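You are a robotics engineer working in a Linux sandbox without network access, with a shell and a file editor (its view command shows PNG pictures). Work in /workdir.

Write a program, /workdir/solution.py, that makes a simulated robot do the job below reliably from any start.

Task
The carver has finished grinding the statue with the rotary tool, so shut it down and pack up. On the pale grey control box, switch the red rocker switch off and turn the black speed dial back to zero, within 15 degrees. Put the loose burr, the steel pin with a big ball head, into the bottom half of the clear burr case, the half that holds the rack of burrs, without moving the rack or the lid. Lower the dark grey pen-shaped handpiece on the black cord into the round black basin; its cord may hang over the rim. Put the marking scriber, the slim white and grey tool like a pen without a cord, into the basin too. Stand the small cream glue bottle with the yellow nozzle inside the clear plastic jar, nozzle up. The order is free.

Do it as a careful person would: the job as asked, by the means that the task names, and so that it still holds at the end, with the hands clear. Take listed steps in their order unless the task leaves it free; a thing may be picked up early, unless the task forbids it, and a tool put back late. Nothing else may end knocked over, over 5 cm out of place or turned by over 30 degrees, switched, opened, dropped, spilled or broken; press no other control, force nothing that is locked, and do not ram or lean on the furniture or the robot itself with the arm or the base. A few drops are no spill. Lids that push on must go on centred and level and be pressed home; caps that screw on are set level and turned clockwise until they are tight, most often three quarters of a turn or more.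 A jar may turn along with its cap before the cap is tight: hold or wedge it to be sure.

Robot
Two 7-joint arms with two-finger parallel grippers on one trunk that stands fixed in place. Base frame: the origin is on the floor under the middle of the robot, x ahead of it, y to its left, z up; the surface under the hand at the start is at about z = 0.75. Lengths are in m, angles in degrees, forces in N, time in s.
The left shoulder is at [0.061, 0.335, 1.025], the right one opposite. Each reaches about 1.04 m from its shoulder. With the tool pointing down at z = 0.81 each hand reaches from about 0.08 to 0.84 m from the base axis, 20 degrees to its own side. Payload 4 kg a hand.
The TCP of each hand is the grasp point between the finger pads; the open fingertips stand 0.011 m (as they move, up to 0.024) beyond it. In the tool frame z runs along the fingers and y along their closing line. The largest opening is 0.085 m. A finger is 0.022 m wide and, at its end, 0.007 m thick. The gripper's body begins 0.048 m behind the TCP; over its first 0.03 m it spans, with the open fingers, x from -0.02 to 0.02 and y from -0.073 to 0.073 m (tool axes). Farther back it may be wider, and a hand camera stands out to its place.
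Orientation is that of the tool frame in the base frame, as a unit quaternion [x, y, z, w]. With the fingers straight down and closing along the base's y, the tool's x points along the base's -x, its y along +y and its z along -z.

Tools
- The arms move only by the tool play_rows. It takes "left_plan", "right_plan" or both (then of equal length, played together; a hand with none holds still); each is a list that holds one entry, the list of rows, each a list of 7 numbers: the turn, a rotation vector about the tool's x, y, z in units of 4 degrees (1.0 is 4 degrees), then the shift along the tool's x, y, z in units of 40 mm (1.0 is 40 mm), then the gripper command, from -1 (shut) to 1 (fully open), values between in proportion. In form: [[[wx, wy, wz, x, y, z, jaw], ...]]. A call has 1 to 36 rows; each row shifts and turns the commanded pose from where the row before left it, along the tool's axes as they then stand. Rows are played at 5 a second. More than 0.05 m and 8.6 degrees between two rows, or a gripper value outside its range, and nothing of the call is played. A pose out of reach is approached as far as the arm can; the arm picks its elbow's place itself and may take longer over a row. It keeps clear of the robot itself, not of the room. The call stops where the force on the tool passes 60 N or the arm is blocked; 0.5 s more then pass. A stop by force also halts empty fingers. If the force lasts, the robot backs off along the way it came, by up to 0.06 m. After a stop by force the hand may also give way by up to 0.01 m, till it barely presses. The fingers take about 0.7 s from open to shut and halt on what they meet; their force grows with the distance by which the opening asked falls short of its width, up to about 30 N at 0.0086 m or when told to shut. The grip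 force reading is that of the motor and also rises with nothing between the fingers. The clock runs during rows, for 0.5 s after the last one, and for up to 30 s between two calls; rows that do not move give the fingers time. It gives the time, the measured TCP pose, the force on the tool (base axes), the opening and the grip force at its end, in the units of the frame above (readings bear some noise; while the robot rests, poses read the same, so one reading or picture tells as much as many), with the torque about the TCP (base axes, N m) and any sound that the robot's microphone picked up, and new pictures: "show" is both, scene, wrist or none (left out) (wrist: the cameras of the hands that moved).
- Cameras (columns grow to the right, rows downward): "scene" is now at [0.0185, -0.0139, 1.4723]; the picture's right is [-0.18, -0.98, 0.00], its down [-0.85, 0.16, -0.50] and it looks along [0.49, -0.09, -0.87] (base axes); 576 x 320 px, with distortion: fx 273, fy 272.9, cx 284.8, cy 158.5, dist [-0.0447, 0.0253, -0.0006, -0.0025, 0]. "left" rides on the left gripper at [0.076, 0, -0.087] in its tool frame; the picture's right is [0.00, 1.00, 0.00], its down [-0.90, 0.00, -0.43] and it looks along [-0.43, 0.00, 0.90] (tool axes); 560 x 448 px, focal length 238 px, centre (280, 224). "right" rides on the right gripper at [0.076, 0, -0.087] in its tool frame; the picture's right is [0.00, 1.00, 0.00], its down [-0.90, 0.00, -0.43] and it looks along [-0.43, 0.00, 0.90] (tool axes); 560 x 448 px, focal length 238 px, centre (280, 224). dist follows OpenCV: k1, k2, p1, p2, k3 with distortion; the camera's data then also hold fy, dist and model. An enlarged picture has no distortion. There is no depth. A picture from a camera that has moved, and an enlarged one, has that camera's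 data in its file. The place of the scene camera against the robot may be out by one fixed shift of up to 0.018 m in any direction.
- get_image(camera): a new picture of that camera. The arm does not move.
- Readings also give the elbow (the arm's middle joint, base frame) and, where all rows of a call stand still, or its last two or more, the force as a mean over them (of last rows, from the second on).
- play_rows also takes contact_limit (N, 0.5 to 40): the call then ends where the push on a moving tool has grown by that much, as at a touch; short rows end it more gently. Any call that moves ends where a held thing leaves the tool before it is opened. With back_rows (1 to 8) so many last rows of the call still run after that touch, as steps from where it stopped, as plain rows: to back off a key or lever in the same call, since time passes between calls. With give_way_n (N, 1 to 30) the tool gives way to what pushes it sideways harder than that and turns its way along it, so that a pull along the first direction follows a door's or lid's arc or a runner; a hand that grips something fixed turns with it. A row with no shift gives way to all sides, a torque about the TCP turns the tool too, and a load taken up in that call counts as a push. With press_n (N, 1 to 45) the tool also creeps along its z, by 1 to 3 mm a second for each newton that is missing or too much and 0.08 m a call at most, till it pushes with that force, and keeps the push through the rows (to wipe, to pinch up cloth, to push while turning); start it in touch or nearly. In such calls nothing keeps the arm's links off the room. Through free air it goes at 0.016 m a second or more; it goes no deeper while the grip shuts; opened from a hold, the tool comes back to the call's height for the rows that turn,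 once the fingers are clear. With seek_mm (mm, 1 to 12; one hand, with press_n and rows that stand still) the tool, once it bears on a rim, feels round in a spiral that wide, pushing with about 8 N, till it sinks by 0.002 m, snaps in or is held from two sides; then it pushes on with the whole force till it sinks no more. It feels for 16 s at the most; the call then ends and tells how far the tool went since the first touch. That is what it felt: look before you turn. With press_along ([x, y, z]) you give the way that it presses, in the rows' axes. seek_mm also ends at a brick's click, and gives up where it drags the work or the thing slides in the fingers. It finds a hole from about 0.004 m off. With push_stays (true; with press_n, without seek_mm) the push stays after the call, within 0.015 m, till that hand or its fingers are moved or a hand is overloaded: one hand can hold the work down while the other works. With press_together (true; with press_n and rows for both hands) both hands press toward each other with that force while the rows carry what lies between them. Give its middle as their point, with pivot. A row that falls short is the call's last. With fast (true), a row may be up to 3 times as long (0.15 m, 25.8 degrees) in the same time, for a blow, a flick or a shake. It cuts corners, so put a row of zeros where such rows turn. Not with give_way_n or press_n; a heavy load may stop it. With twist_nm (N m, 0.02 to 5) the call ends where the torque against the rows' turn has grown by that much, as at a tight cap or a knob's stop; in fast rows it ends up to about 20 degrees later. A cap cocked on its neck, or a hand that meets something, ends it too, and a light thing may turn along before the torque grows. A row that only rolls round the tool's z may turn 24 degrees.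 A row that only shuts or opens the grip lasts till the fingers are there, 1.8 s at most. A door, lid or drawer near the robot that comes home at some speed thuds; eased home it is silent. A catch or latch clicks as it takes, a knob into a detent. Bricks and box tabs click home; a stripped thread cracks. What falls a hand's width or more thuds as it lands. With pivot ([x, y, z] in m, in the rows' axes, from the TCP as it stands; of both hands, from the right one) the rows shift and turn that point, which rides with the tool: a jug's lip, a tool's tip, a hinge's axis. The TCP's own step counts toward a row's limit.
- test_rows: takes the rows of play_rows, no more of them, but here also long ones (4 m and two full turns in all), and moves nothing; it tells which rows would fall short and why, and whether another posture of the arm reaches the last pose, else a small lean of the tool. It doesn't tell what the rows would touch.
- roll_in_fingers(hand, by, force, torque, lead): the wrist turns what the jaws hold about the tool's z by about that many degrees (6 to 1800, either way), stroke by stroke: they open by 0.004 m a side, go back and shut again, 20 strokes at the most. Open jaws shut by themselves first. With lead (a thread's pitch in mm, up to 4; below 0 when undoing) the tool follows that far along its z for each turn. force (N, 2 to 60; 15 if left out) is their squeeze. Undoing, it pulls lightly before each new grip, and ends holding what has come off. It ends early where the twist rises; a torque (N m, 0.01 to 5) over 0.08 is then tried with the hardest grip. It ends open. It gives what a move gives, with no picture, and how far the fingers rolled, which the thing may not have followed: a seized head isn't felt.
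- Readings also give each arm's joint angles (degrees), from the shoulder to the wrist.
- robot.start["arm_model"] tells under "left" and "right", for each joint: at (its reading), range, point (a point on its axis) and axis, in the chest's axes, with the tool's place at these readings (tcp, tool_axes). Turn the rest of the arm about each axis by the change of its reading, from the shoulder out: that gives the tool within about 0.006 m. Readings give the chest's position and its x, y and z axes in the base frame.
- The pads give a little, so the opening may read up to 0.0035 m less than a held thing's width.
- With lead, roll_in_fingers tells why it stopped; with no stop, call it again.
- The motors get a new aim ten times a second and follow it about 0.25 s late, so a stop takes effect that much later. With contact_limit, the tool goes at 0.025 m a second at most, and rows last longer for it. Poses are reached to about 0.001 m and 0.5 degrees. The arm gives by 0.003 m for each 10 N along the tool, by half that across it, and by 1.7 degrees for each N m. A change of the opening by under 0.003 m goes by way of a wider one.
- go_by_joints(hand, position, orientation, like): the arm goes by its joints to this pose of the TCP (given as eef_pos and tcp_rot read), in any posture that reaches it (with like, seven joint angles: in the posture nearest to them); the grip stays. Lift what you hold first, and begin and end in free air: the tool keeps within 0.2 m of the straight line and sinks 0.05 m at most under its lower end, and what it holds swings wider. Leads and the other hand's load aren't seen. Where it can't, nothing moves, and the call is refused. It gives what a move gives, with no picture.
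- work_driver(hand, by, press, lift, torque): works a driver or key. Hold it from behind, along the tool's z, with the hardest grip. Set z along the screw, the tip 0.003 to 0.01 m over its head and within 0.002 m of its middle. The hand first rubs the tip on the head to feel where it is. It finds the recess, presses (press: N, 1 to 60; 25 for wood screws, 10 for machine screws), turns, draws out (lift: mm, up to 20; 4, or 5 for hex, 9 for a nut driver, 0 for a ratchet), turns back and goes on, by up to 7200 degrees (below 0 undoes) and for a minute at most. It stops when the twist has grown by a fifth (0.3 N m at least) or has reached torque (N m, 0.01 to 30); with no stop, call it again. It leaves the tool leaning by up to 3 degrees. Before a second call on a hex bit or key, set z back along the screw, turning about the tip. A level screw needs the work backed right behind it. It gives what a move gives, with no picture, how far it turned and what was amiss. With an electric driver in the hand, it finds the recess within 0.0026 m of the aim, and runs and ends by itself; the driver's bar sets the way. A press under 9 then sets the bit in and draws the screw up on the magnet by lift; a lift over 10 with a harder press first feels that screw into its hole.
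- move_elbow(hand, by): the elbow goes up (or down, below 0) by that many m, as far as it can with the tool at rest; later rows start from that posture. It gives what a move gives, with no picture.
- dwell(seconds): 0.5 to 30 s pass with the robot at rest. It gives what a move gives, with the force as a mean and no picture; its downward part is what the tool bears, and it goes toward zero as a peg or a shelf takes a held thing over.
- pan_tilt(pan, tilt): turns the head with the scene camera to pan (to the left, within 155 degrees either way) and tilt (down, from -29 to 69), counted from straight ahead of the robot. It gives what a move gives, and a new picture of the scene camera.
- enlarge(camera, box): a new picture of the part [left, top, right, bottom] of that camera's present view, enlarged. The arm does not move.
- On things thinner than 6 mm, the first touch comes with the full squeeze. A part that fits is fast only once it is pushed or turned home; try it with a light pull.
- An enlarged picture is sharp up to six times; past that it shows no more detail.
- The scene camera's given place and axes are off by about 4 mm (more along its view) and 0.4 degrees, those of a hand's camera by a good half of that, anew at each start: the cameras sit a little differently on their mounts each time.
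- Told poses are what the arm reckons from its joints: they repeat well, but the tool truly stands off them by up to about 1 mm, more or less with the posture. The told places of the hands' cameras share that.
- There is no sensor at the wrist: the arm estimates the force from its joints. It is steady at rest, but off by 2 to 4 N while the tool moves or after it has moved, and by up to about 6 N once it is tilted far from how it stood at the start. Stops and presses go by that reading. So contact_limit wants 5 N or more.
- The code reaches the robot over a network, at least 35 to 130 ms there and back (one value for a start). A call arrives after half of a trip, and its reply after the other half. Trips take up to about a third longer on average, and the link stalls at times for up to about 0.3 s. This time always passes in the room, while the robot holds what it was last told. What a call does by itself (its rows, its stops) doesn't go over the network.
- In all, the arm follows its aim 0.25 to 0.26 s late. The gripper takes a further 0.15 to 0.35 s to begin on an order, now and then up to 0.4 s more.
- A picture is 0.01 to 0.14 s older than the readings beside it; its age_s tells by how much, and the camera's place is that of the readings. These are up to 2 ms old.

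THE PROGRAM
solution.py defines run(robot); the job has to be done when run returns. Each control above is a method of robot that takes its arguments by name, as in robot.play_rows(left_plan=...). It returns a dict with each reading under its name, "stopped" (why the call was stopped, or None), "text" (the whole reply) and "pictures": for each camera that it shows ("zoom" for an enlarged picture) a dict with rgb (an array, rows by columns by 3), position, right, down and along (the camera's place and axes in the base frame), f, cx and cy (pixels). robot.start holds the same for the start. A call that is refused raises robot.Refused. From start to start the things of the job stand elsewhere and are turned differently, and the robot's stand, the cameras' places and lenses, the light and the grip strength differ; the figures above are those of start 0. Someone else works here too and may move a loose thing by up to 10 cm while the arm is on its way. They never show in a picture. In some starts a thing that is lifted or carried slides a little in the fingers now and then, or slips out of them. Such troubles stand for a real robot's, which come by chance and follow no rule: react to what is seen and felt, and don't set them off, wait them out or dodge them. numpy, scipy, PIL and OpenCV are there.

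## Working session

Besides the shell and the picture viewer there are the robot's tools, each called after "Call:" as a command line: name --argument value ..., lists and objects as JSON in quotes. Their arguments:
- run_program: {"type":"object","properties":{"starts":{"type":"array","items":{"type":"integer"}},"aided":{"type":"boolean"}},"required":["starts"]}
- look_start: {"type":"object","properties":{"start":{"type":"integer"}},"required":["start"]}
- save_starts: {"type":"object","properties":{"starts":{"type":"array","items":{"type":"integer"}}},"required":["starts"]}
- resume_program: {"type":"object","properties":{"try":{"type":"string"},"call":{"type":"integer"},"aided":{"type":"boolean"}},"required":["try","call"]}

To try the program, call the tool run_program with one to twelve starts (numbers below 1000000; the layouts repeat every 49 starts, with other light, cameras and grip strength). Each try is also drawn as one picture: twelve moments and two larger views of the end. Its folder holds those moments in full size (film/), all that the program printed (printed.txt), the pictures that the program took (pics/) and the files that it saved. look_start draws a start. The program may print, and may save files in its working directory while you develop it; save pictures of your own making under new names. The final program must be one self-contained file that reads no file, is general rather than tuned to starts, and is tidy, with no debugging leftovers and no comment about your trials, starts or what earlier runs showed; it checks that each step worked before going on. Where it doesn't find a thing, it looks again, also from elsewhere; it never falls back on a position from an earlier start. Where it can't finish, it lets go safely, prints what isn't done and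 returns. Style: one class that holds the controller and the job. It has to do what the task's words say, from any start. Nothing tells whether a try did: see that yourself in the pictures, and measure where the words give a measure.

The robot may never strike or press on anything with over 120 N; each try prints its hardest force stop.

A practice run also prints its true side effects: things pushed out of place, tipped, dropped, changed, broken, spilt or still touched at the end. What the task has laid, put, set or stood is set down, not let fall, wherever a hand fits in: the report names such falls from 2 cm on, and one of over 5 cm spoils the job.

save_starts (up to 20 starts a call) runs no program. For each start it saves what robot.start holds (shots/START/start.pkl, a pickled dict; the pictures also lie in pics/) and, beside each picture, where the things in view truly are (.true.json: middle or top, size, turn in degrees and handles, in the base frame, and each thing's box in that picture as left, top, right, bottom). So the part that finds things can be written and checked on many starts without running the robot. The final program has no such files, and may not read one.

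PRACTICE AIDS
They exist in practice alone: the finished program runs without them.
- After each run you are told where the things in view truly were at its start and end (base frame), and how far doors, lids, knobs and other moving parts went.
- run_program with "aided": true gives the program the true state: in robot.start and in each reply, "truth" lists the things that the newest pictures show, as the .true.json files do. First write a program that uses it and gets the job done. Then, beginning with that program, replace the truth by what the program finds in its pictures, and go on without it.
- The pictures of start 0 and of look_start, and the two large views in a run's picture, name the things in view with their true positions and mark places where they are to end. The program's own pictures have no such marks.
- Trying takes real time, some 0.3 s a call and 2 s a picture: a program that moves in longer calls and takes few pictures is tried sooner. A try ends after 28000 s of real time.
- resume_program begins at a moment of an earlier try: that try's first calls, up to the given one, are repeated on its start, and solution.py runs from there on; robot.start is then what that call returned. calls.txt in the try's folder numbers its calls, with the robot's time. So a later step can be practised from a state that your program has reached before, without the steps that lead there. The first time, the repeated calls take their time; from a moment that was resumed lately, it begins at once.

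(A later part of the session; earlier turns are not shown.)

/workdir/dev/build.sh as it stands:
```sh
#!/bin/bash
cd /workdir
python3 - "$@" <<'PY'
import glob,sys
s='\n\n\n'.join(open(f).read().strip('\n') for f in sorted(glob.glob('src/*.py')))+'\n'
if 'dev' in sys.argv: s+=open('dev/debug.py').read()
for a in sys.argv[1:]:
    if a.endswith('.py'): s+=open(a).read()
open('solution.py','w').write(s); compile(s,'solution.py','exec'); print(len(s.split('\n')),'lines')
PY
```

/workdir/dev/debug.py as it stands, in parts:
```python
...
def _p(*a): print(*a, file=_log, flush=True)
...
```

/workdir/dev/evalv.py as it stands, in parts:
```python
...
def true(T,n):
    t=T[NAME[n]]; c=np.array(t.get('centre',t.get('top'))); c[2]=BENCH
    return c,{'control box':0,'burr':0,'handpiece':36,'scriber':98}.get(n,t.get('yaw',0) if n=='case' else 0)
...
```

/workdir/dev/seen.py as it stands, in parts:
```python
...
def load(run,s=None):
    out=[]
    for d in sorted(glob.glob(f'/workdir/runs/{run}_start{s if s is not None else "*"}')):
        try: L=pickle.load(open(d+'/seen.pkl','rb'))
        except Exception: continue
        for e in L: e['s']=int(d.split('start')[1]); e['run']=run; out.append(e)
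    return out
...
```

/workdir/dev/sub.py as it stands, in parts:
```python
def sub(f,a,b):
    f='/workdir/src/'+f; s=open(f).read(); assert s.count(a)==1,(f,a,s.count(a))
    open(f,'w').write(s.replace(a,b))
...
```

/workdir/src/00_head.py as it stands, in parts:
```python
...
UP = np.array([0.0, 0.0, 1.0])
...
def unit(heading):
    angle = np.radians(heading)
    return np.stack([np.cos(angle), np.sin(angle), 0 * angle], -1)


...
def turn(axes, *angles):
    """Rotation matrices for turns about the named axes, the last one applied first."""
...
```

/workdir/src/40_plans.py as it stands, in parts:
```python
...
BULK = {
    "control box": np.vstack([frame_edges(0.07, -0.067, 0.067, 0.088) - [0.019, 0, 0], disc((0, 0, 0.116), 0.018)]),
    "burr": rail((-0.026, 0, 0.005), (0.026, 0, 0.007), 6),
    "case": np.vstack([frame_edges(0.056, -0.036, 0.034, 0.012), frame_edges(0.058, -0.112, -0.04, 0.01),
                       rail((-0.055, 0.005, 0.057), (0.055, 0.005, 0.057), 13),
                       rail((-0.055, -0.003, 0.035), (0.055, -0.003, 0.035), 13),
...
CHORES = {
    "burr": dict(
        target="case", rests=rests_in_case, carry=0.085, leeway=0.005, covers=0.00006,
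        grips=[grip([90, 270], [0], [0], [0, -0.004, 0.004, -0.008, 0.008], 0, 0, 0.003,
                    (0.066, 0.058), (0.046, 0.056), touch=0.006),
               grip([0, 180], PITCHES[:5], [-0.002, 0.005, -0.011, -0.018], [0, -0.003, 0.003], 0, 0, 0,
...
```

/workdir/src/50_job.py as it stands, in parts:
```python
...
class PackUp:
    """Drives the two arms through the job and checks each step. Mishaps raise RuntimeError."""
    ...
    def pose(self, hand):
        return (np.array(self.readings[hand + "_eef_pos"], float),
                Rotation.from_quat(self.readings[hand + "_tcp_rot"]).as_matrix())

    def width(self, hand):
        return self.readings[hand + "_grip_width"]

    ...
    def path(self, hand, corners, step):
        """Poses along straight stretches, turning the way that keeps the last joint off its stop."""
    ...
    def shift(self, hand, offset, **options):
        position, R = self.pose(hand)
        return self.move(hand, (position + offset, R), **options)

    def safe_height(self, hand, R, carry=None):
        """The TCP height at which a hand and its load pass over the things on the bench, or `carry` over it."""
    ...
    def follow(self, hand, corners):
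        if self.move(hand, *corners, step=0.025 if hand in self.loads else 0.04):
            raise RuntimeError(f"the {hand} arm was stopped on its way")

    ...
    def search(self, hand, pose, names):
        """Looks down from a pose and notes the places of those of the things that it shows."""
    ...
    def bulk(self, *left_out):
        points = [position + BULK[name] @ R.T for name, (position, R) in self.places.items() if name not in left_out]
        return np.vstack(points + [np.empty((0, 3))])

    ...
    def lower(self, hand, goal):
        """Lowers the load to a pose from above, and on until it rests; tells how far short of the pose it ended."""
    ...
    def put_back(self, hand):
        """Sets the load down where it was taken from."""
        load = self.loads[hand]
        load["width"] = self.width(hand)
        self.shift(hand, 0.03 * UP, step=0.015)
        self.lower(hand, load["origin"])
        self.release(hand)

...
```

```bash
cd /workdir/runs; grep -l 'slipped' */log.txt | grep -v '^01[45]'; for d in $(grep -l 'slipped' */log.txt | grep -v '^01[45]'); do echo == $d; grep -v 'get_image\|enlarge' $d | grep -B4 -m3 '^!.*slipped' | grep -v '^!\(stow\|set_down\)' | cut -c1-230 | head -14; done
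```

```text
011_start66/log.txt
011_start94/log.txt
013_start101/log.txt
== 011_start66/log.txt
  SPOT case #61 [0.95 0.68 0.55 0.60 0.58 0.95 z0.94] at [0.2588, -0.224, 0.75] h100 cal [-0.4, -2.0, -1.5]
>lower right 0 [187s]
  #62 t=111.5 r10 [0.1772, -0.161, 0.8634] y-68 l40 F[-2.0, 0.1, 1.9] w0.0028 g21.5 q[-53, -35, -132, 132, 12, 45, 21] 
  #63 t=114.4 r10 [0.1827, -0.1671, 0.8537] y-68 l40 F[-0.7, -0.5, 0.6] w0.0 g21.6 q[-81, -29, -169, 135, 34, 49, -7] stopped in row 3 (right hand): the held thing left the tool; the commanded pose is now the measured one heard: t
!lower RuntimeError the burr has slipped
== 011_start94/log.txt
<pick right
>set_down right [214s]
>look_down_on right case -60.24394051692617 [214s]
  #68 t=121.4 r19 [0.3178, -0.2866, 0.8938] y-124 l11 F[2.3, 0.3, 2.1] w0.0 g27.7 q[-31, 22, -49, 122, 17, 55, 28] stopped in row 11 (right hand): the held thing left the tool; the commanded pose is now the measured one heard: thu
!look_down_on RuntimeError the burr has slipped
== 013_start101/log.txt
<pick left
>set_down left [665s]
>look_down_on left jar 179.5524877583061 [665s]
  #135 t=254.0 l12 [0.3135, 0.3069, 0.9492] y169 l7 F[0.4, 0.4, -1.5] w0.0 g23.1 q[-8, 6, -16, 121, 3, 60, 3] stopped in row 8 (left hand): the held thing left the tool; the commanded pose is now the measured one
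!look_down_on RuntimeError the bottle has slipped
```

```bash
cd /workdir; cat > dev/jumps.py <<'E'
import re,glob,sys,numpy as np
for f in sorted(glob.glob('runs/*/log.txt')):
    if f[5:8] < (sys.argv[1] if len(sys.argv)>1 else '005'): continue
    last={}; touched=set()
    for l in open(f):
        m=re.match(r'>pick (.*) \[',l)
        if l.startswith('<pick') or l.startswith('!pick'): touched.add(cur)
        if m: cur=m.group(1).replace('fallen ','')
        m=re.match(r'  SPOT (.*) #(\d+) .* at (\[.*?\]) h(-?\d+)',l)
        if m:
            n=m.group(1); p=np.array(eval(m.group(3)))
            if n in last and n.replace('fallen ','') not in touched and np.linalg.norm(p[:2]-last[n][:2])>0.012: print(f,n,m.group(2),last[n],p)
            last[n]=p
E
python3 dev/jumps.py; ls runs/013_start98; cat runs/013_start101/printed.txt
```

```text
runs/010_start58/log.txt burr 81 [ 0.4338 -0.3396  0.75  ] [ 0.5058 -0.1637  0.75  ]
runs/010_start94/log.txt burr 97 [ 0.3843 -0.3396  0.75  ] [ 0.8776 -0.191   0.75  ]
runs/010_start94/log.txt burr 100 [ 0.8776 -0.191   0.75  ] [ 0.7873 -0.1115  0.75  ]
runs/010_start94/log.txt burr 103 [ 0.7873 -0.1115  0.75  ] [ 0.8726 -0.1877  0.75  ]
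runs/010_start94/log.txt burr 106 [ 0.8726 -0.1877  0.75  ] [ 0.7861 -0.11    0.75  ]
runs/011_start87/log.txt basin 82 [0.3316 0.0548 0.75  ] [0.3416 0.0358 0.75  ]
runs/015_start4/log.txt jar 159 [0.4015 0.3196 0.75  ] [0.4418 0.3234 0.75  ]
calls.txt
film
film.png
log.txt
pics
printed.txt
seen.pkl
solution.py
Mishap: the bottle has slipped.
Mishap: the left arm can't get there.
All done.
```

```bash
cd /workdir; ls shots | wc -l; ls shots | head -3; ls shots/0; cat > dev/firsts.py <<'E'
import re,glob,sys,json,numpy as np,os
N={'burr':'round burr','case':'burr case','handpiece':'rotary handpiece','scriber':'marking scriber','bottle':'glue bottle','jar':'plastic jar','basin':'black rubber basin'}
def truth(l):
    T={}
    for d in [l,l+49,l+98]:
      for f in glob.glob(f'shots/{d}/**/*.true.json',recursive=True):
        j=json.load(open(f)); j=j if isinstance(j,list) else j.get('things',j)
        for t in j: T.setdefault(t['name'],t)
    return T
for f in sorted(glob.glob('runs/*/log.txt')):
    if f[5:8] < (sys.argv[1] if len(sys.argv)>1 else '005'): continue
    s=int(re.search(r'start(\d+)',f).group(1)); T=truth(s%49); first={}
    for l in open(f):
        m=re.match(r'  SPOT (.*) #(\d+) .* at (\[.*?\]) h(-?\d+)',l)
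        if m: first.setdefault(m.group(1),np.array(eval(m.group(3))))
    out=[]
    for n,p in first.items():
        t=T.get(N.get(n))
        if t:
            d=np.linalg.norm(np.array(t.get('centre',t.get('top')))[:2]-p[:2])
            if d>0.015 and n!='case': out.append((n,round(d,3)))
    if out: print(f,out)
print('checked')
E
python3 dev/firsts.py
```

```text
49
0
1
10
pics
start.pkl
runs/011_start87/log.txt [('basin', np.float64(0.017))]
checked
```

```bash
cd /workdir/dev; cat > /tmp/e.py <<'E'
from sub import *
f='50_job.py'
import os
f=f if not os.path.exists('../src/'+f) else f
print(open('sub.py').read())
E
python3 - <<'E'
print(open('sub.py').read())
E
```

```text
def sub(f,a,b):
    f='/workdir/src/'+f; s=open(f).read(); assert s.count(a)==1,(f,a,s.count(a))
    open(f,'w').write(s.replace(a,b))
def between(f,a,b,new):
    f='/workdir/src/'+f; s=open(f).read(); assert s.count(a)==1,(f,a,s.count(a)); i=s.index(a); j=s.index(b,i) if b else len(s)
    open(f,'w').write(s[:i]+new+s[j:])
```

```bash
cd /workdir/dev; python3 - <<'E'
from sub import *
sub('50_job.py','''        """Sets the load down where it was taken from."""
        load = self.loads[hand]
        load["width"] = self.width(hand)
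        self.shift(hand, 0.03 * UP, step=0.015)
        self.lower(hand, load["origin"])
''','''        """Sets the load down where it was taken from, carrying it high in case it has slid down."""
        load = self.loads[hand]
        load["width"] = self.width(hand)
        ends = self.pose(hand), load["origin"]
        height = max(self.safe_height(hand, R) for _, R in ends) + 0.05
        self.follow(hand, [(np.append(position[:2], height), R) for position, R in ends])
        self.lower(hand, load["origin"])
''')
E
cat > moves.py <<'E'


# ---- DEV ONLY: makes beliefs wrong once per thing, as if the thing had been moved
def _move_harness():
    old_init, old_hover, old_pick, old_lower, old_down = PackUp.__init__, PackUp.hover_over, PackUp.pick, PackUp.lower, PackUp.look_down_on
    def init(s, robot):
        old_init(s, robot); s.rng = np.random.default_rng(int(abs(robot.start['pictures']['scene']['rgb'].astype(int).sum())))
        s.when = {n: s.rng.choice(['early', 'late', 'target'] if n != 'bottle' else ['early', 'late', 'target', 'target late']) for n in ('burr', 'scriber', 'handpiece', 'bottle')}
    def nudge(s, name, ignore=()):
        p, R = s.places[name]; others = cKDTree(s.bulk(name, *ignore)[:, :2])
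        for k in range(200):
            q = p + s.rng.uniform(.035, .10) * unit(s.rng.uniform(0, 360)); Rq = turn('z', s.rng.uniform(-20, 20)) @ R
            if others.query((q + BULK[name] @ Rq.T)[:, :2])[0].min() > .03 - k * .0002 and .24 < q[0] < p[0] + .05: break
        s.places[name] = q, Rq; _p(f"  NUDGE {name} belief by {np.round(q - p, 3)}")
    def hover(s, name):
        if s.when.get(name) == 'early': del s.when[name]; nudge(s, name)
        r = old_hover(s, name)
        if s.when.get(name) == 'late': del s.when[name]; nudge(s, name)
        return r
    def pick(s, name):
        r = old_pick(s, name)
        if s.when.get(name) == 'target': del s.when[name]; nudge(s, CHORES[name]['target'], [name])
        return r
    def down(s, hand, name, *a, **k):
        r = old_down(s, hand, name, *a, **k)
        if name == 'jar' and hand in s.loads and s.when.get('bottle') == 'target late': del s.when['bottle']; nudge(s, 'jar', ['bottle'])
        return r
    PackUp.__init__, PackUp.hover_over, PackUp.pick, PackUp.look_down_on = init, hover, pick, down
_move_harness()
E
cd ..; dev/build.sh dev dev/moves.py
```

```text
1364 lines
```

Call:
run_program --starts '[110,111,112,113,114,115,116,117]'

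```text
start 110: the program ran to its end; ended at 354 s after 192 calls; force stops 0; side effects: none; picture: runs/016_start110/film.png
truly, at the start (base frame, m): power switch middle [0.739, -0.266, 0.842], turned to 14.0 degrees (shut -14.0, open 14.0); speed dial middle [0.799, -0.3, 0.853], turned to 150.0 degrees (shut 0.0, open 270.0); round burr middle [0.386, -0.34, 0.753], turned -90.0 degrees; burr case top [0.251, -0.178, 0.754], turned -30.0 degrees; rotary handpiece middle [0.676, 0.281, 0.763], turned 126.0 degrees; black rubber basin top [0.34, 0.04, 0.754], turned -90.0 degrees; marking scriber middle [0.506, 0.263, 0.759], turned 98.0 degrees; glue bottle middle [0.215, 0.281, 0.799], turned 105.0 degrees; plastic jar top [0.4, 0.32, 0.753], turned -90.0 degrees; plastic jar middle [0.4, 0.32, 0.797], turned -90.0 degrees; black rubber basin middle [0.34, 0.04, 0.786], turned -90.0 degrees; drum burr middle [0.255, -0.19, 0.781], turned -30.0 degrees; drum burr middle [0.229, -0.177, 0.777], turned -30.0 degrees; burr rack middle [0.244, -0.191, 0.765], turned to 72.1 degrees (shut 0.0, open 75.0); burr case middle [0.251, -0.178, 0.756], turned -30.0 degrees; handpiece rest middle [0.56, -0.3, 0.765], turned -90.0 degrees
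truly, at the end (base frame, m): power switch middle [0.737, -0.266, 0.842], turned to -14.0 degrees (shut -14.0, open 14.0); speed dial middle [0.799, -0.3, 0.853], turned to 0.8 degrees (shut 0.0, open 270.0); burr case top [0.251, -0.178, 0.754], turned -30.0 degrees; rotary handpiece middle [0.332, 0.036, 0.785], turned -158.0 degrees; black rubber basin top [0.34, 0.04, 0.754], turned -90.0 degrees; marking scriber middle [0.36, 0.059, 0.763], turned -48.0 degrees; glue bottle middle [0.403, 0.326, 0.803], turned 120.0 degrees; plastic jar middle [0.4, 0.32, 0.797], turned -90.0 degrees; whetstone soaking trough middle [0.56, -0.625, 0.777], turned 0.0 degrees; large whetstone middle [0.58, -0.53, 0.764], turned -10.0 degrees; rough prop block middle [0.689, 0.486, 0.772], turned -149.0 degrees; rough prop block middle [0.659, 0.649, 0.772], turned -143.0 degrees
truly, parts that move: power switch turns from -14 (shut) to 14 (open) degrees: 14 at the start, -14 to 14 on the way, -14 at the end; speed dial turns from 0 (shut) to 270 (open) degrees: 150 at the start, 0.8 to 150.3 on the way, 0.8 at the end; burr rack turns from 0 (shut) to 75 (open) degrees: 72.1 at the start, 72.1 to 72.1 on the way, 72.1 at the end; collet ring turns from 0 (shut) to 60 (open) degrees: -0 at the start, -0 to -0 on the way, 0 at the end; burr case lid turns from 0 (shut) to 180 (open) degrees: 180 at the start, 180 to 180 on the way, 180 at the end; direction switch slides from 0 (shut) to 16 (open) mm: 0 at the start, 0 to 0 on the way, 0 at the end
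Mishap: the fingers missed the scriber.
Mishap: the fingers missed the handpiece.
All done.

start 111: the program ran to its end; ended at 325 s after 181 calls; force stops 0; side effects: none; picture: runs/016_start111/film.png
truly, at the start (base frame, m): power switch middle [0.739, -0.266, 0.842], turned to 14.0 degrees (shut -14.0, open 14.0); speed dial middle [0.799, -0.3, 0.853], turned to 150.0 degrees (shut 0.0, open 270.0); round burr middle [0.386, -0.34, 0.753], turned -90.0 degrees; burr case top [0.283, -0.143, 0.754], turned 6.0 degrees; rotary handpiece middle [0.676, 0.281, 0.763], turned 126.0 degrees; black rubber basin top [0.34, 0.04, 0.754], turned -90.0 degrees; marking scriber middle [0.506, 0.263, 0.759], turned 98.0 degrees; glue bottle middle [0.298, 0.431, 0.799], turned -109.0 degrees; plastic jar top [0.4, 0.32, 0.753], turned -90.0 degrees; plastic jar middle [0.4, 0.32, 0.797], turned -90.0 degrees; collet ring middle [0.676, 0.281, 0.763], turned to -0.0 degrees (shut 0.0, open 60.0); black rubber basin middle [0.34, 0.04, 0.786], turned -90.0 degrees; whetstone soaking trough middle [0.56, -0.625, 0.777], turned 0.0 degrees; large whetstone middle [0.58, -0.53, 0.764], turned -10.0 degrees; rough prop block middle [0.689, 0.486, 0.772], turned -149.0 degrees
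truly, at the end (base frame, m): power switch middle [0.737, -0.266, 0.842], turned to -14.0 degrees (shut -14.0, open 14.0); speed dial middle [0.8, -0.297, 0.853], turned to 0.8 degrees (shut 0.0, open 270.0); round burr middle [0.282, -0.129, 0.757], turned 96.0 degrees; burr case top [0.283, -0.143, 0.754], turned 6.0 degrees; rotary handpiece middle [0.336, 0.032, 0.786], turned -155.0 degrees; black rubber basin top [0.34, 0.04, 0.754], turned -90.0 degrees; marking scriber middle [0.362, 0.059, 0.763], turned -48.0 degrees; glue bottle middle [0.401, 0.321, 0.803], turned -124.0 degrees; plastic jar top [0.4, 0.32, 0.753], turned -90.0 degrees; plastic jar middle [0.4, 0.32, 0.797], turned -90.0 degrees; whetstone soaking trough middle [0.56, -0.625, 0.777], turned 0.0 degrees; large whetstone middle [0.58, -0.53, 0.764], turned -10.0 degrees; rough prop block middle [0.689, 0.486, 0.772], turned -149.0 degrees; rough prop block middle [0.659, 0.649, 0.772], turned -143.0 degrees
truly, parts that move: power switch turns from -14 (shut) to 14 (open) degrees: 14 at the start, -14 to 14 on the way, -14 at the end; speed dial turns from 0 (shut) to 270 (open) degrees: 150 at the start, 0.8 to 150 on the way, 0.8 at the end; collet ring turns from 0 (shut) to 60 (open) degrees: -0 at the start, -0 to -0 on the way, 0 at the end; direction switch slides from 0 (shut) to 16 (open) mm: 0 at the start, 0 to 0 on the way, 0 at the end; burr case lid turns from 0 (shut) to 180 (open) degrees: 180 at the start, 180 to 180 on the way, 180 at the end; burr rack turns from 0 (shut) to 75 (open) degrees: 72.1 at the start, 72.1 to 72.1 on the way, 72.1 at the end
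Mishap: something is in the way of taking the scriber.
All done.

start 112: the program ran to its end; ended at 343 s after 193 calls; force stops 0; side effects: none; picture: runs/016_start112/film.png
truly, at the start (base frame, m): power switch middle [0.739, -0.316, 0.842], turned to 14.0 degrees (shut -14.0, open 14.0); speed dial middle [0.799, -0.35, 0.853], turned to 150.0 degrees (shut 0.0, open 270.0); round burr middle [0.386, -0.39, 0.753], turned -90.0 degrees; burr case top [0.301, -0.22, 0.754], turned -104.0 degrees; rotary handpiece middle [0.676, 0.231, 0.763], turned 126.0 degrees; black rubber basin top [0.34, -0.01, 0.754], turned -90.0 degrees; marking scriber middle [0.506, 0.213, 0.759], turned 98.0 degrees; glue bottle middle [0.234, 0.346, 0.799], turned -39.0 degrees; plastic jar top [0.4, 0.27, 0.753], turned -90.0 degrees; plastic jar middle [0.4, 0.27, 0.797], turned -90.0 degrees; drum burr middle [0.304, -0.17, 0.781], turned -104.0 degrees; cone burr middle [0.3, -0.187, 0.781], turned -104.0 degrees; ball burr middle [0.302, -0.176, 0.778], turned -104.0 degrees; drum burr middle [0.291, -0.227, 0.781], turned -104.0 degrees; drum burr middle [0.296, -0.198, 0.777], turned -104.0 degrees; flame burr middle [0.298, -0.193, 0.777], turned -104.0 degrees
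truly, at the end (base frame, m): power switch middle [0.736, -0.317, 0.842], turned to -14.0 degrees (shut -14.0, open 14.0); speed dial middle [0.799, -0.349, 0.853], turned to 0.3 degrees (shut 0.0, open 270.0); round burr middle [0.313, -0.221, 0.757], turned 165.0 degrees; burr case top [0.301, -0.22, 0.754], turned -104.0 degrees; rotary handpiece middle [0.333, -0.015, 0.785], turned -148.0 degrees; black rubber basin top [0.34, -0.01, 0.754], turned -90.0 degrees; marking scriber middle [0.356, 0.013, 0.763], turned -37.0 degrees; glue bottle middle [0.409, 0.271, 0.803], turned -25.0 degrees; plastic jar middle [0.4, 0.27, 0.797], turned -90.0 degrees; large whetstone middle [0.58, -0.58, 0.764], turned -10.0 degrees; whetstone soaking trough middle [0.56, -0.675, 0.777], turned 0.0 degrees; handpiece rest middle [0.56, -0.35, 0.765], turned -90.0 degrees; rough prop block middle [0.659, 0.599, 0.772], turned -143.0 degrees; drum burr middle [0.291, -0.227, 0.781], turned -104.0 degrees; rough prop block middle [0.689, 0.436, 0.772], turned -149.0 degrees
truly, parts that move: power switch turns from -14 (shut) to 14 (open) degrees: 14 at the start, -14 to 14 on the way, -14 at the end; speed dial turns from 0 (shut) to 270 (open) degrees: 150 at the start, 0.3 to 150 on the way, 0.3 at the end; collet ring turns from 0 (shut) to 60 (open) degrees: -0 at the start, -0 to -0 on the way, 0 at the end; burr rack turns from 0 (shut) to 75 (open) degrees: 72.1 at the start, 72.1 to 72.1 on the way, 72.1 at the end; burr case lid turns from 0 (shut) to 180 (open) degrees: 180 at the start, 180 to 180 on the way, 180 at the end; direction switch slides from 0 (shut) to 16 (open) mm: 0 at the start, 0 to 0 on the way, 0 at the end
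Mishap: the fingers missed the burr.
Mishap: the fingers missed the scriber.
All done.

start 113: the program ran to its end; ended at 321 s after 177 calls; force stops 0; side effects: none; picture: runs/016_start113/film.png
truly, at the start (base frame, m): power switch middle [0.739, -0.266, 0.842], turned to 14.0 degrees (shut -14.0, open 14.0); speed dial middle [0.799, -0.3, 0.853], turned to 150.0 degrees (shut 0.0, open 270.0); round burr middle [0.386, -0.34, 0.753], turned -90.0 degrees; burr case top [0.25, -0.269, 0.754], turned 27.0 degrees; rotary handpiece middle [0.676, 0.281, 0.763], turned 126.0 degrees; black rubber basin top [0.34, 0.04, 0.754], turned -90.0 degrees; marking scriber middle [0.506, 0.263, 0.759], turned 98.0 degrees; glue bottle middle [0.299, 0.288, 0.799], turned -44.0 degrees; handpiece rest middle [0.56, -0.3, 0.765], turned -90.0 degrees; handpiece cord middle [0.609, -0.079, 0.753]; black rubber basin middle [0.34, 0.04, 0.786], turned -90.0 degrees; direction switch middle [0.736, -0.318, 0.845], slid to 0.0 (shut 0.0, open 0.016); plastic jar middle [0.4, 0.32, 0.797], turned -90.0 degrees; pale stick offcut middle [0.686, -0.058, 0.756], turned -68.0 degrees; motor control box middle [0.78, -0.3, 0.794], turned -90.0 degrees; burr rack middle [0.257, -0.282, 0.765], turned to 72.1 degrees (shut 0.0, open 75.0)
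truly, at the end (base frame, m): power switch middle [0.737, -0.266, 0.842], turned to -14.0 degrees (shut -14.0, open 14.0); speed dial middle [0.799, -0.3, 0.853], turned to 0.6 degrees (shut 0.0, open 270.0); round burr middle [0.24, -0.241, 0.757], turned 116.0 degrees; burr case top [0.25, -0.269, 0.754], turned 27.0 degrees; rotary handpiece middle [0.348, 0.049, 0.786], turned -156.0 degrees; black rubber basin top [0.34, 0.04, 0.754], turned -90.0 degrees; marking scriber middle [0.317, 0.019, 0.763], turned 131.0 degrees; glue bottle middle [0.402, 0.321, 0.803], turned -28.0 degrees; plastic jar middle [0.4, 0.32, 0.797], turned -90.0 degrees; whetstone soaking trough middle [0.56, -0.625, 0.777], turned 0.0 degrees; large whetstone middle [0.58, -0.53, 0.764], turned -10.0 degrees; burr case lid middle [0.285, -0.338, 0.753], turned to 180.0 degrees (shut 0.0, open 180.0); drum burr middle [0.21, -0.299, 0.781], turned 27.0 degrees; cone burr middle [0.226, -0.291, 0.781], turned 27.0 degrees; ball burr middle [0.216, -0.297, 0.778], turned 27.0 degrees; drum burr middle [0.262, -0.273, 0.781], turned 27.0 degrees
truly, parts that move: power switch turns from -14 (shut) to 14 (open) degrees: 14 at the start, -14 to 14 on the way, -14 at the end; speed dial turns from 0 (shut) to 270 (open) degrees: 150 at the start, 0.6 to 150 on the way, 0.6 at the end; direction switch slides from 0 (shut) to 16 (open) mm: 0 at the start, 0 to 0 on the way, 0 at the end; burr rack turns from 0 (shut) to 75 (open) degrees: 72.1 at the start, 72.1 to 72.1 on the way, 72.1 at the end; burr case lid turns from 0 (shut) to 180 (open) degrees: 180 at the start, 180 to 180 on the way, 180 at the end; collet ring turns from 0 (shut) to 60 (open) degrees: -0 at the start, -0 to -0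 on the way, 0 at the end
Mishap: the fingers missed the burr.
All done.

start 114: the program ran to its end; ended at 314 s after 173 calls; force stops 0; side effects: none; picture: runs/016_start114/film.png
truly, at the start (base frame, m): power switch middle [0.739, -0.216, 0.842], turned to 14.0 degrees (shut -14.0, open 14.0); speed dial middle [0.799, -0.25, 0.853], turned to 150.0 degrees (shut 0.0, open 270.0); round burr middle [0.386, -0.29, 0.753], turned -90.0 degrees; burr case top [0.273, -0.222, 0.754], turned 146.0 degrees; rotary handpiece middle [0.677, 0.331, 0.763], turned 126.0 degrees; black rubber basin top [0.34, 0.09, 0.754], turned -90.0 degrees; marking scriber middle [0.506, 0.313, 0.759], turned 98.0 degrees; glue bottle middle [0.387, 0.262, 0.799], turned -3.0 degrees; black rubber basin middle [0.34, 0.09, 0.786], turned -90.0 degrees; plastic jar middle [0.4, 0.37, 0.797], turned -90.0 degrees; whetstone soaking trough middle [0.56, -0.575, 0.777], turned 0.0 degrees; large whetstone middle [0.58, -0.48, 0.764], turned -10.0 degrees; drum burr middle [0.319, -0.243, 0.781], turned 146.0 degrees; ball burr middle [0.315, -0.239, 0.778], turned 146.0 degrees; cone burr middle [0.305, -0.233, 0.781], turned 146.0 degrees; needle burr middle [0.31, -0.235, 0.778], turned 145.0 degrees
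truly, at the end (base frame, m): power switch middle [0.737, -0.217, 0.842], turned to -14.0 degrees (shut -14.0, open 14.0); speed dial middle [0.799, -0.25, 0.853], turned to 0.3 degrees (shut 0.0, open 270.0); round burr middle [0.263, -0.244, 0.757], turned 38.0 degrees; burr case top [0.273, -0.222, 0.754], turned 146.0 degrees; rotary handpiece middle [0.335, 0.085, 0.786], turned -155.0 degrees; black rubber basin top [0.34, 0.09, 0.754], turned -90.0 degrees; marking scriber middle [0.363, 0.109, 0.763], turned -48.0 degrees; glue bottle middle [0.401, 0.37, 0.803], turned 12.0 degrees; plastic jar middle [0.4, 0.37, 0.797], turned -90.0 degrees; whetstone soaking trough middle [0.56, -0.575, 0.777], turned 0.0 degrees; large whetstone middle [0.58, -0.48, 0.764], turned -10.0 degrees; drum burr middle [0.319, -0.243, 0.781], turned 146.0 degrees; rough prop block middle [0.689, 0.536, 0.772], turned -149.0 degrees
truly, parts that move: power switch turns from -14 (shut) to 14 (open) degrees: 14 at the start, -14 to 14 on the way, -14 at the end; speed dial turns from 0 (shut) to 270 (open) degrees: 150 at the start, 0.3 to 150.1 on the way, 0.3 at the end; collet ring turns from 0 (shut) to 60 (open) degrees: -0 at the start, -0 to -0 on the way, 0 at the end; burr rack turns from 0 (shut) to 75 (open) degrees: 72.1 at the start, 72.1 to 72.1 on the way, 72.1 at the end; direction switch slides from 0 (shut) to 16 (open) mm: 0 at the start, 0 to 0 on the way, 0 at the end; burr case lid turns from 0 (shut) to 180 (open) degrees: 180 at the start, 180 to 180 on the way, 180 at the end
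Mishap: the fingers missed the scriber.
All done.

start 115: the program ran to its end; ended at 283 s after 162 calls; force stops 0; side effects: none; picture: runs/016_start115/film.png
truly, at the start (base frame, m): power switch middle [0.739, -0.316, 0.842], turned to 14.0 degrees (shut -14.0, open 14.0); speed dial middle [0.799, -0.35, 0.853], turned to 150.0 degrees (shut 0.0, open 270.0); round burr middle [0.386, -0.39, 0.753], turned -90.0 degrees; burr case top [0.261, -0.223, 0.754], turned 99.0 degrees; rotary handpiece middle [0.676, 0.231, 0.763], turned 126.0 degrees; black rubber basin top [0.34, -0.01, 0.754], turned -90.0 degrees; marking scriber middle [0.506, 0.213, 0.759], turned 98.0 degrees; glue bottle middle [0.197, 0.198, 0.799], turned 174.0 degrees; plastic jar top [0.4, 0.27, 0.753], turned -90.0 degrees; plastic jar middle [0.4, 0.27, 0.797], turned -90.0 degrees; black rubber basin middle [0.34, -0.01, 0.786], turned -90.0 degrees; whetstone soaking trough middle [0.56, -0.675, 0.777], turned 0.0 degrees; large whetstone middle [0.58, -0.58, 0.764], turned -10.0 degrees; drum burr middle [0.277, -0.27, 0.781], turned 99.0 degrees; collet ring middle [0.676, 0.231, 0.763], turned to -0.0 degrees (shut 0.0, open 60.0); flame burr middle [0.275, -0.247, 0.777], turned 99.0 degrees
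truly, at the end (base frame, m): power switch middle [0.737, -0.316, 0.842], turned to -14.0 degrees (shut -14.0, open 14.0); speed dial middle [0.799, -0.35, 0.853], turned to 1.0 degrees (shut 0.0, open 270.0); round burr middle [0.258, -0.233, 0.757], turned 127.0 degrees; burr case top [0.261, -0.223, 0.754], turned 99.0 degrees; rotary handpiece middle [0.337, -0.017, 0.786], turned -159.0 degrees; black rubber basin top [0.34, -0.01, 0.754], turned -90.0 degrees; marking scriber middle [0.364, 0.009, 0.763], turned 131.0 degrees; glue bottle middle [0.397, 0.271, 0.803], turned -141.0 degrees; plastic jar top [0.4, 0.27, 0.753], turned -90.0 degrees; plastic jar middle [0.4, 0.27, 0.797], turned -90.0 degrees; large whetstone middle [0.58, -0.58, 0.764], turned -10.0 degrees; whetstone soaking trough middle [0.56, -0.675, 0.777], turned 0.0 degrees; drum burr middle [0.277, -0.27, 0.781], turned 99.0 degrees; ball burr middle [0.277, -0.265, 0.778], turned 99.0 degrees; handpiece rest middle [0.56, -0.35, 0.765], turned -90.0 degrees; cone burr middle [0.275, -0.253, 0.781], turned 99.0 degrees
truly, parts that move: power switch turns from -14 (shut) to 14 (open) degrees: 14 at the start, -14 to 14 on the way, -14 at the end; speed dial turns from 0 (shut) to 270 (open) degrees: 150 at the start, 1 to 150 on the way, 1 at the end; collet ring turns from 0 (shut) to 60 (open) degrees: -0 at the start, -0 to -0 on the way, 0 at the end; burr rack turns from 0 (shut) to 75 (open) degrees: 72.1 at the start, 72.1 to 72.1 on the way, 72.1 at the end; burr case lid turns from 0 (shut) to 180 (open) degrees: 180 at the start, 180 to 180 on the way, 180 at the end; direction switch slides from 0 (shut) to 16 (open) mm: 0 at the start, 0 to 0 on the way, 0 at the end
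All done.

start 116: the program ran to its end; ended at 268 s after 164 calls; force stops 0; side effects: none; picture: runs/016_start116/film.png
truly, at the start (base frame, m): power switch middle [0.789, -0.266, 0.842], turned to 14.0 degrees (shut -14.0, open 14.0); speed dial middle [0.849, -0.3, 0.853], turned to 150.0 degrees (shut 0.0, open 270.0); round burr middle [0.436, -0.34, 0.753], turned -90.0 degrees; burr case top [0.342, -0.284, 0.754], turned -95.0 degrees; rotary handpiece middle [0.726, 0.281, 0.763], turned 126.0 degrees; black rubber basin top [0.39, 0.04, 0.754], turned -90.0 degrees; marking scriber middle [0.556, 0.263, 0.759], turned 98.0 degrees; glue bottle middle [0.438, 0.447, 0.799], turned 164.0 degrees; plastic jar top [0.45, 0.32, 0.753], turned -90.0 degrees; plastic jar middle [0.45, 0.32, 0.797], turned -90.0 degrees; black rubber basin middle [0.39, 0.04, 0.786], turned -90.0 degrees; needle burr middle [0.329, -0.332, 0.781], turned -95.0 degrees; ball burr middle [0.329, -0.327, 0.779], turned -95.0 degrees; drum burr middle [0.328, -0.321, 0.776], turned -95.0 degrees; flame burr middle [0.331, -0.315, 0.781], turned -95.0 degrees; ball burr middle [0.33, -0.298, 0.776], turned -95.0 degrees
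truly, at the end (base frame, m): power switch middle [0.787, -0.266, 0.842], turned to -14.0 degrees (shut -14.0, open 14.0); speed dial middle [0.849, -0.3, 0.853], turned to 1.2 degrees (shut 0.0, open 270.0); round burr middle [0.36, -0.286, 0.757], turned -7.0 degrees; burr case top [0.342, -0.284, 0.754], turned -95.0 degrees; rotary handpiece middle [0.407, 0.059, 0.786], turned -145.0 degrees; black rubber basin top [0.39, 0.04, 0.754], turned -90.0 degrees; marking scriber middle [0.393, -0.005, 0.791], turned 134.0 degrees; glue bottle middle [0.451, 0.32, 0.803], turned 148.0 degrees; plastic jar top [0.45, 0.32, 0.753], turned -90.0 degrees; plastic jar middle [0.45, 0.32, 0.797], turned -90.0 degrees; whetstone soaking trough middle [0.61, -0.625, 0.777], turned 0.0 degrees; large whetstone middle [0.63, -0.53, 0.764], turned -10.0 degrees; burr rack middle [0.328, -0.283, 0.765], turned to 72.1 degrees (shut 0.0, open 75.0); burr case middle [0.342, -0.284, 0.756], turned -95.0 degrees; burr case lid middle [0.265, -0.277, 0.753], turned to 180.0 degrees (shut 0.0, open 180.0)
truly, parts that move: power switch turns from -14 (shut) to 14 (open) degrees: 14 at the start, -14 to 14 on the way, -14 at the end; speed dial turns from 0 (shut) to 270 (open) degrees: 150 at the start, 1.2 to 150.2 on the way, 1.2 at the end; collet ring turns from 0 (shut) to 60 (open) degrees: -0 at the start, -0 to -0 on the way, 0 at the end; burr rack turns from 0 (shut) to 75 (open) degrees: 72.1 at the start, 72.1 to 72.1 on the way, 72.1 at the end; burr case lid turns from 0 (shut) to 180 (open) degrees: 180 at the start, 180 to 180 on the way, 180 at the end; direction switch slides from 0 (shut) to 16 (open) mm: 0 at the start, 0 to 0 on the way, 0 at the end
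All done.

start 117: the program ran to its end; ended at 332 s after 194 calls; force stops 0; side effects: basin was pushed out of place; handpiece was dropped, not set down; rotary handpiece was let fall 10 cm into its place; picture: runs/016_start117/film.png
truly, at the start (base frame, m): power switch middle [0.789, -0.316, 0.842], turned to 14.0 degrees (shut -14.0, open 14.0); speed dial middle [0.849, -0.35, 0.853], turned to 150.0 degrees (shut 0.0, open 270.0); round burr middle [0.436, -0.39, 0.753], turned -90.0 degrees; burr case top [0.306, -0.259, 0.754], turned 20.0 degrees; rotary handpiece middle [0.726, 0.231, 0.763], turned 126.0 degrees; black rubber basin top [0.39, -0.01, 0.754], turned -90.0 degrees; marking scriber middle [0.556, 0.213, 0.759], turned 98.0 degrees; glue bottle middle [0.29, 0.149, 0.799], turned 65.0 degrees; plastic jar top [0.45, 0.27, 0.753], turned -90.0 degrees; ball burr middle [0.35, -0.253, 0.779], turned 20.0 degrees; needle burr middle [0.355, -0.25, 0.781], turned 20.0 degrees; flame burr middle [0.339, -0.256, 0.781], turned 20.0 degrees; drum burr middle [0.345, -0.256, 0.776], turned 20.0 degrees; drum burr middle [0.317, -0.264, 0.781], turned 20.0 degrees; ball burr middle [0.323, -0.264, 0.776], turned 20.0 degrees; flame burr middle [0.312, -0.267, 0.777], turned 20.0 degrees
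truly, at the end (base frame, m): power switch middle [0.787, -0.316, 0.842], turned to -14.0 degrees (shut -14.0, open 14.0); speed dial middle [0.849, -0.35, 0.853], turned to 0.0 degrees (shut 0.0, open 270.0); round burr middle [0.287, -0.23, 0.757], turned 143.0 degrees; burr case top [0.294, -0.249, 0.754], turned 31.0 degrees; rotary handpiece middle [0.27, -0.045, 0.794], turned -125.0 degrees; black rubber basin top [0.301, -0.037, 0.754], turned -104.0 degrees; marking scriber middle [0.337, -0.023, 0.762], turned -67.0 degrees; glue bottle middle [0.452, 0.27, 0.803], turned 81.0 degrees; plastic jar middle [0.45, 0.27, 0.797], turned -90.0 degrees; burr case lid middle [0.333, -0.316, 0.753], turned to 180.0 degrees (shut 0.0, open 180.0); whetstone soaking trough middle [0.61, -0.675, 0.777], turned 0.0 degrees; large whetstone middle [0.63, -0.58, 0.764], turned -10.0 degrees; drum burr middle [0.255, -0.28, 0.78], turned 31.0 degrees; ball burr middle [0.261, -0.278, 0.778], turned 31.0 degrees; cone burr middle [0.27, -0.272, 0.78], turned 31.0 degrees; needle burr middle [0.266, -0.275, 0.778], turned 30.0 degrees
truly, parts that move: power switch turns from -14 (shut) to 14 (open) degrees: 14 at the start, -14 to 14 on the way, -14 at the end; speed dial turns from 0 (shut) to 270 (open) degrees: 150 at the start, 0 to 150.2 on the way, 0 at the end; burr case lid turns from 0 (shut) to 180 (open) degrees: 180 at the start, 180 to 180 on the way, 180 at the end; burr rack turns from 0 (shut) to 75 (open) degrees: 72.1 at the start, 69.1 to 72.1 on the way, 69.1 at the end; collet ring turns from 0 (shut) to 60 (open) degrees: -0 at the start, -0 to -0 on the way, 0 at the end; direction switch slides from 0 (shut) to 16 (open) mm: 0 at the start, 0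 to 0 on the way, 0 at the end
Mishap: something is in the way of taking the scriber.
Mishap: something is in the way of setting the handpiece down.
Mishap: the fingers missed the bottle.
All done.
```

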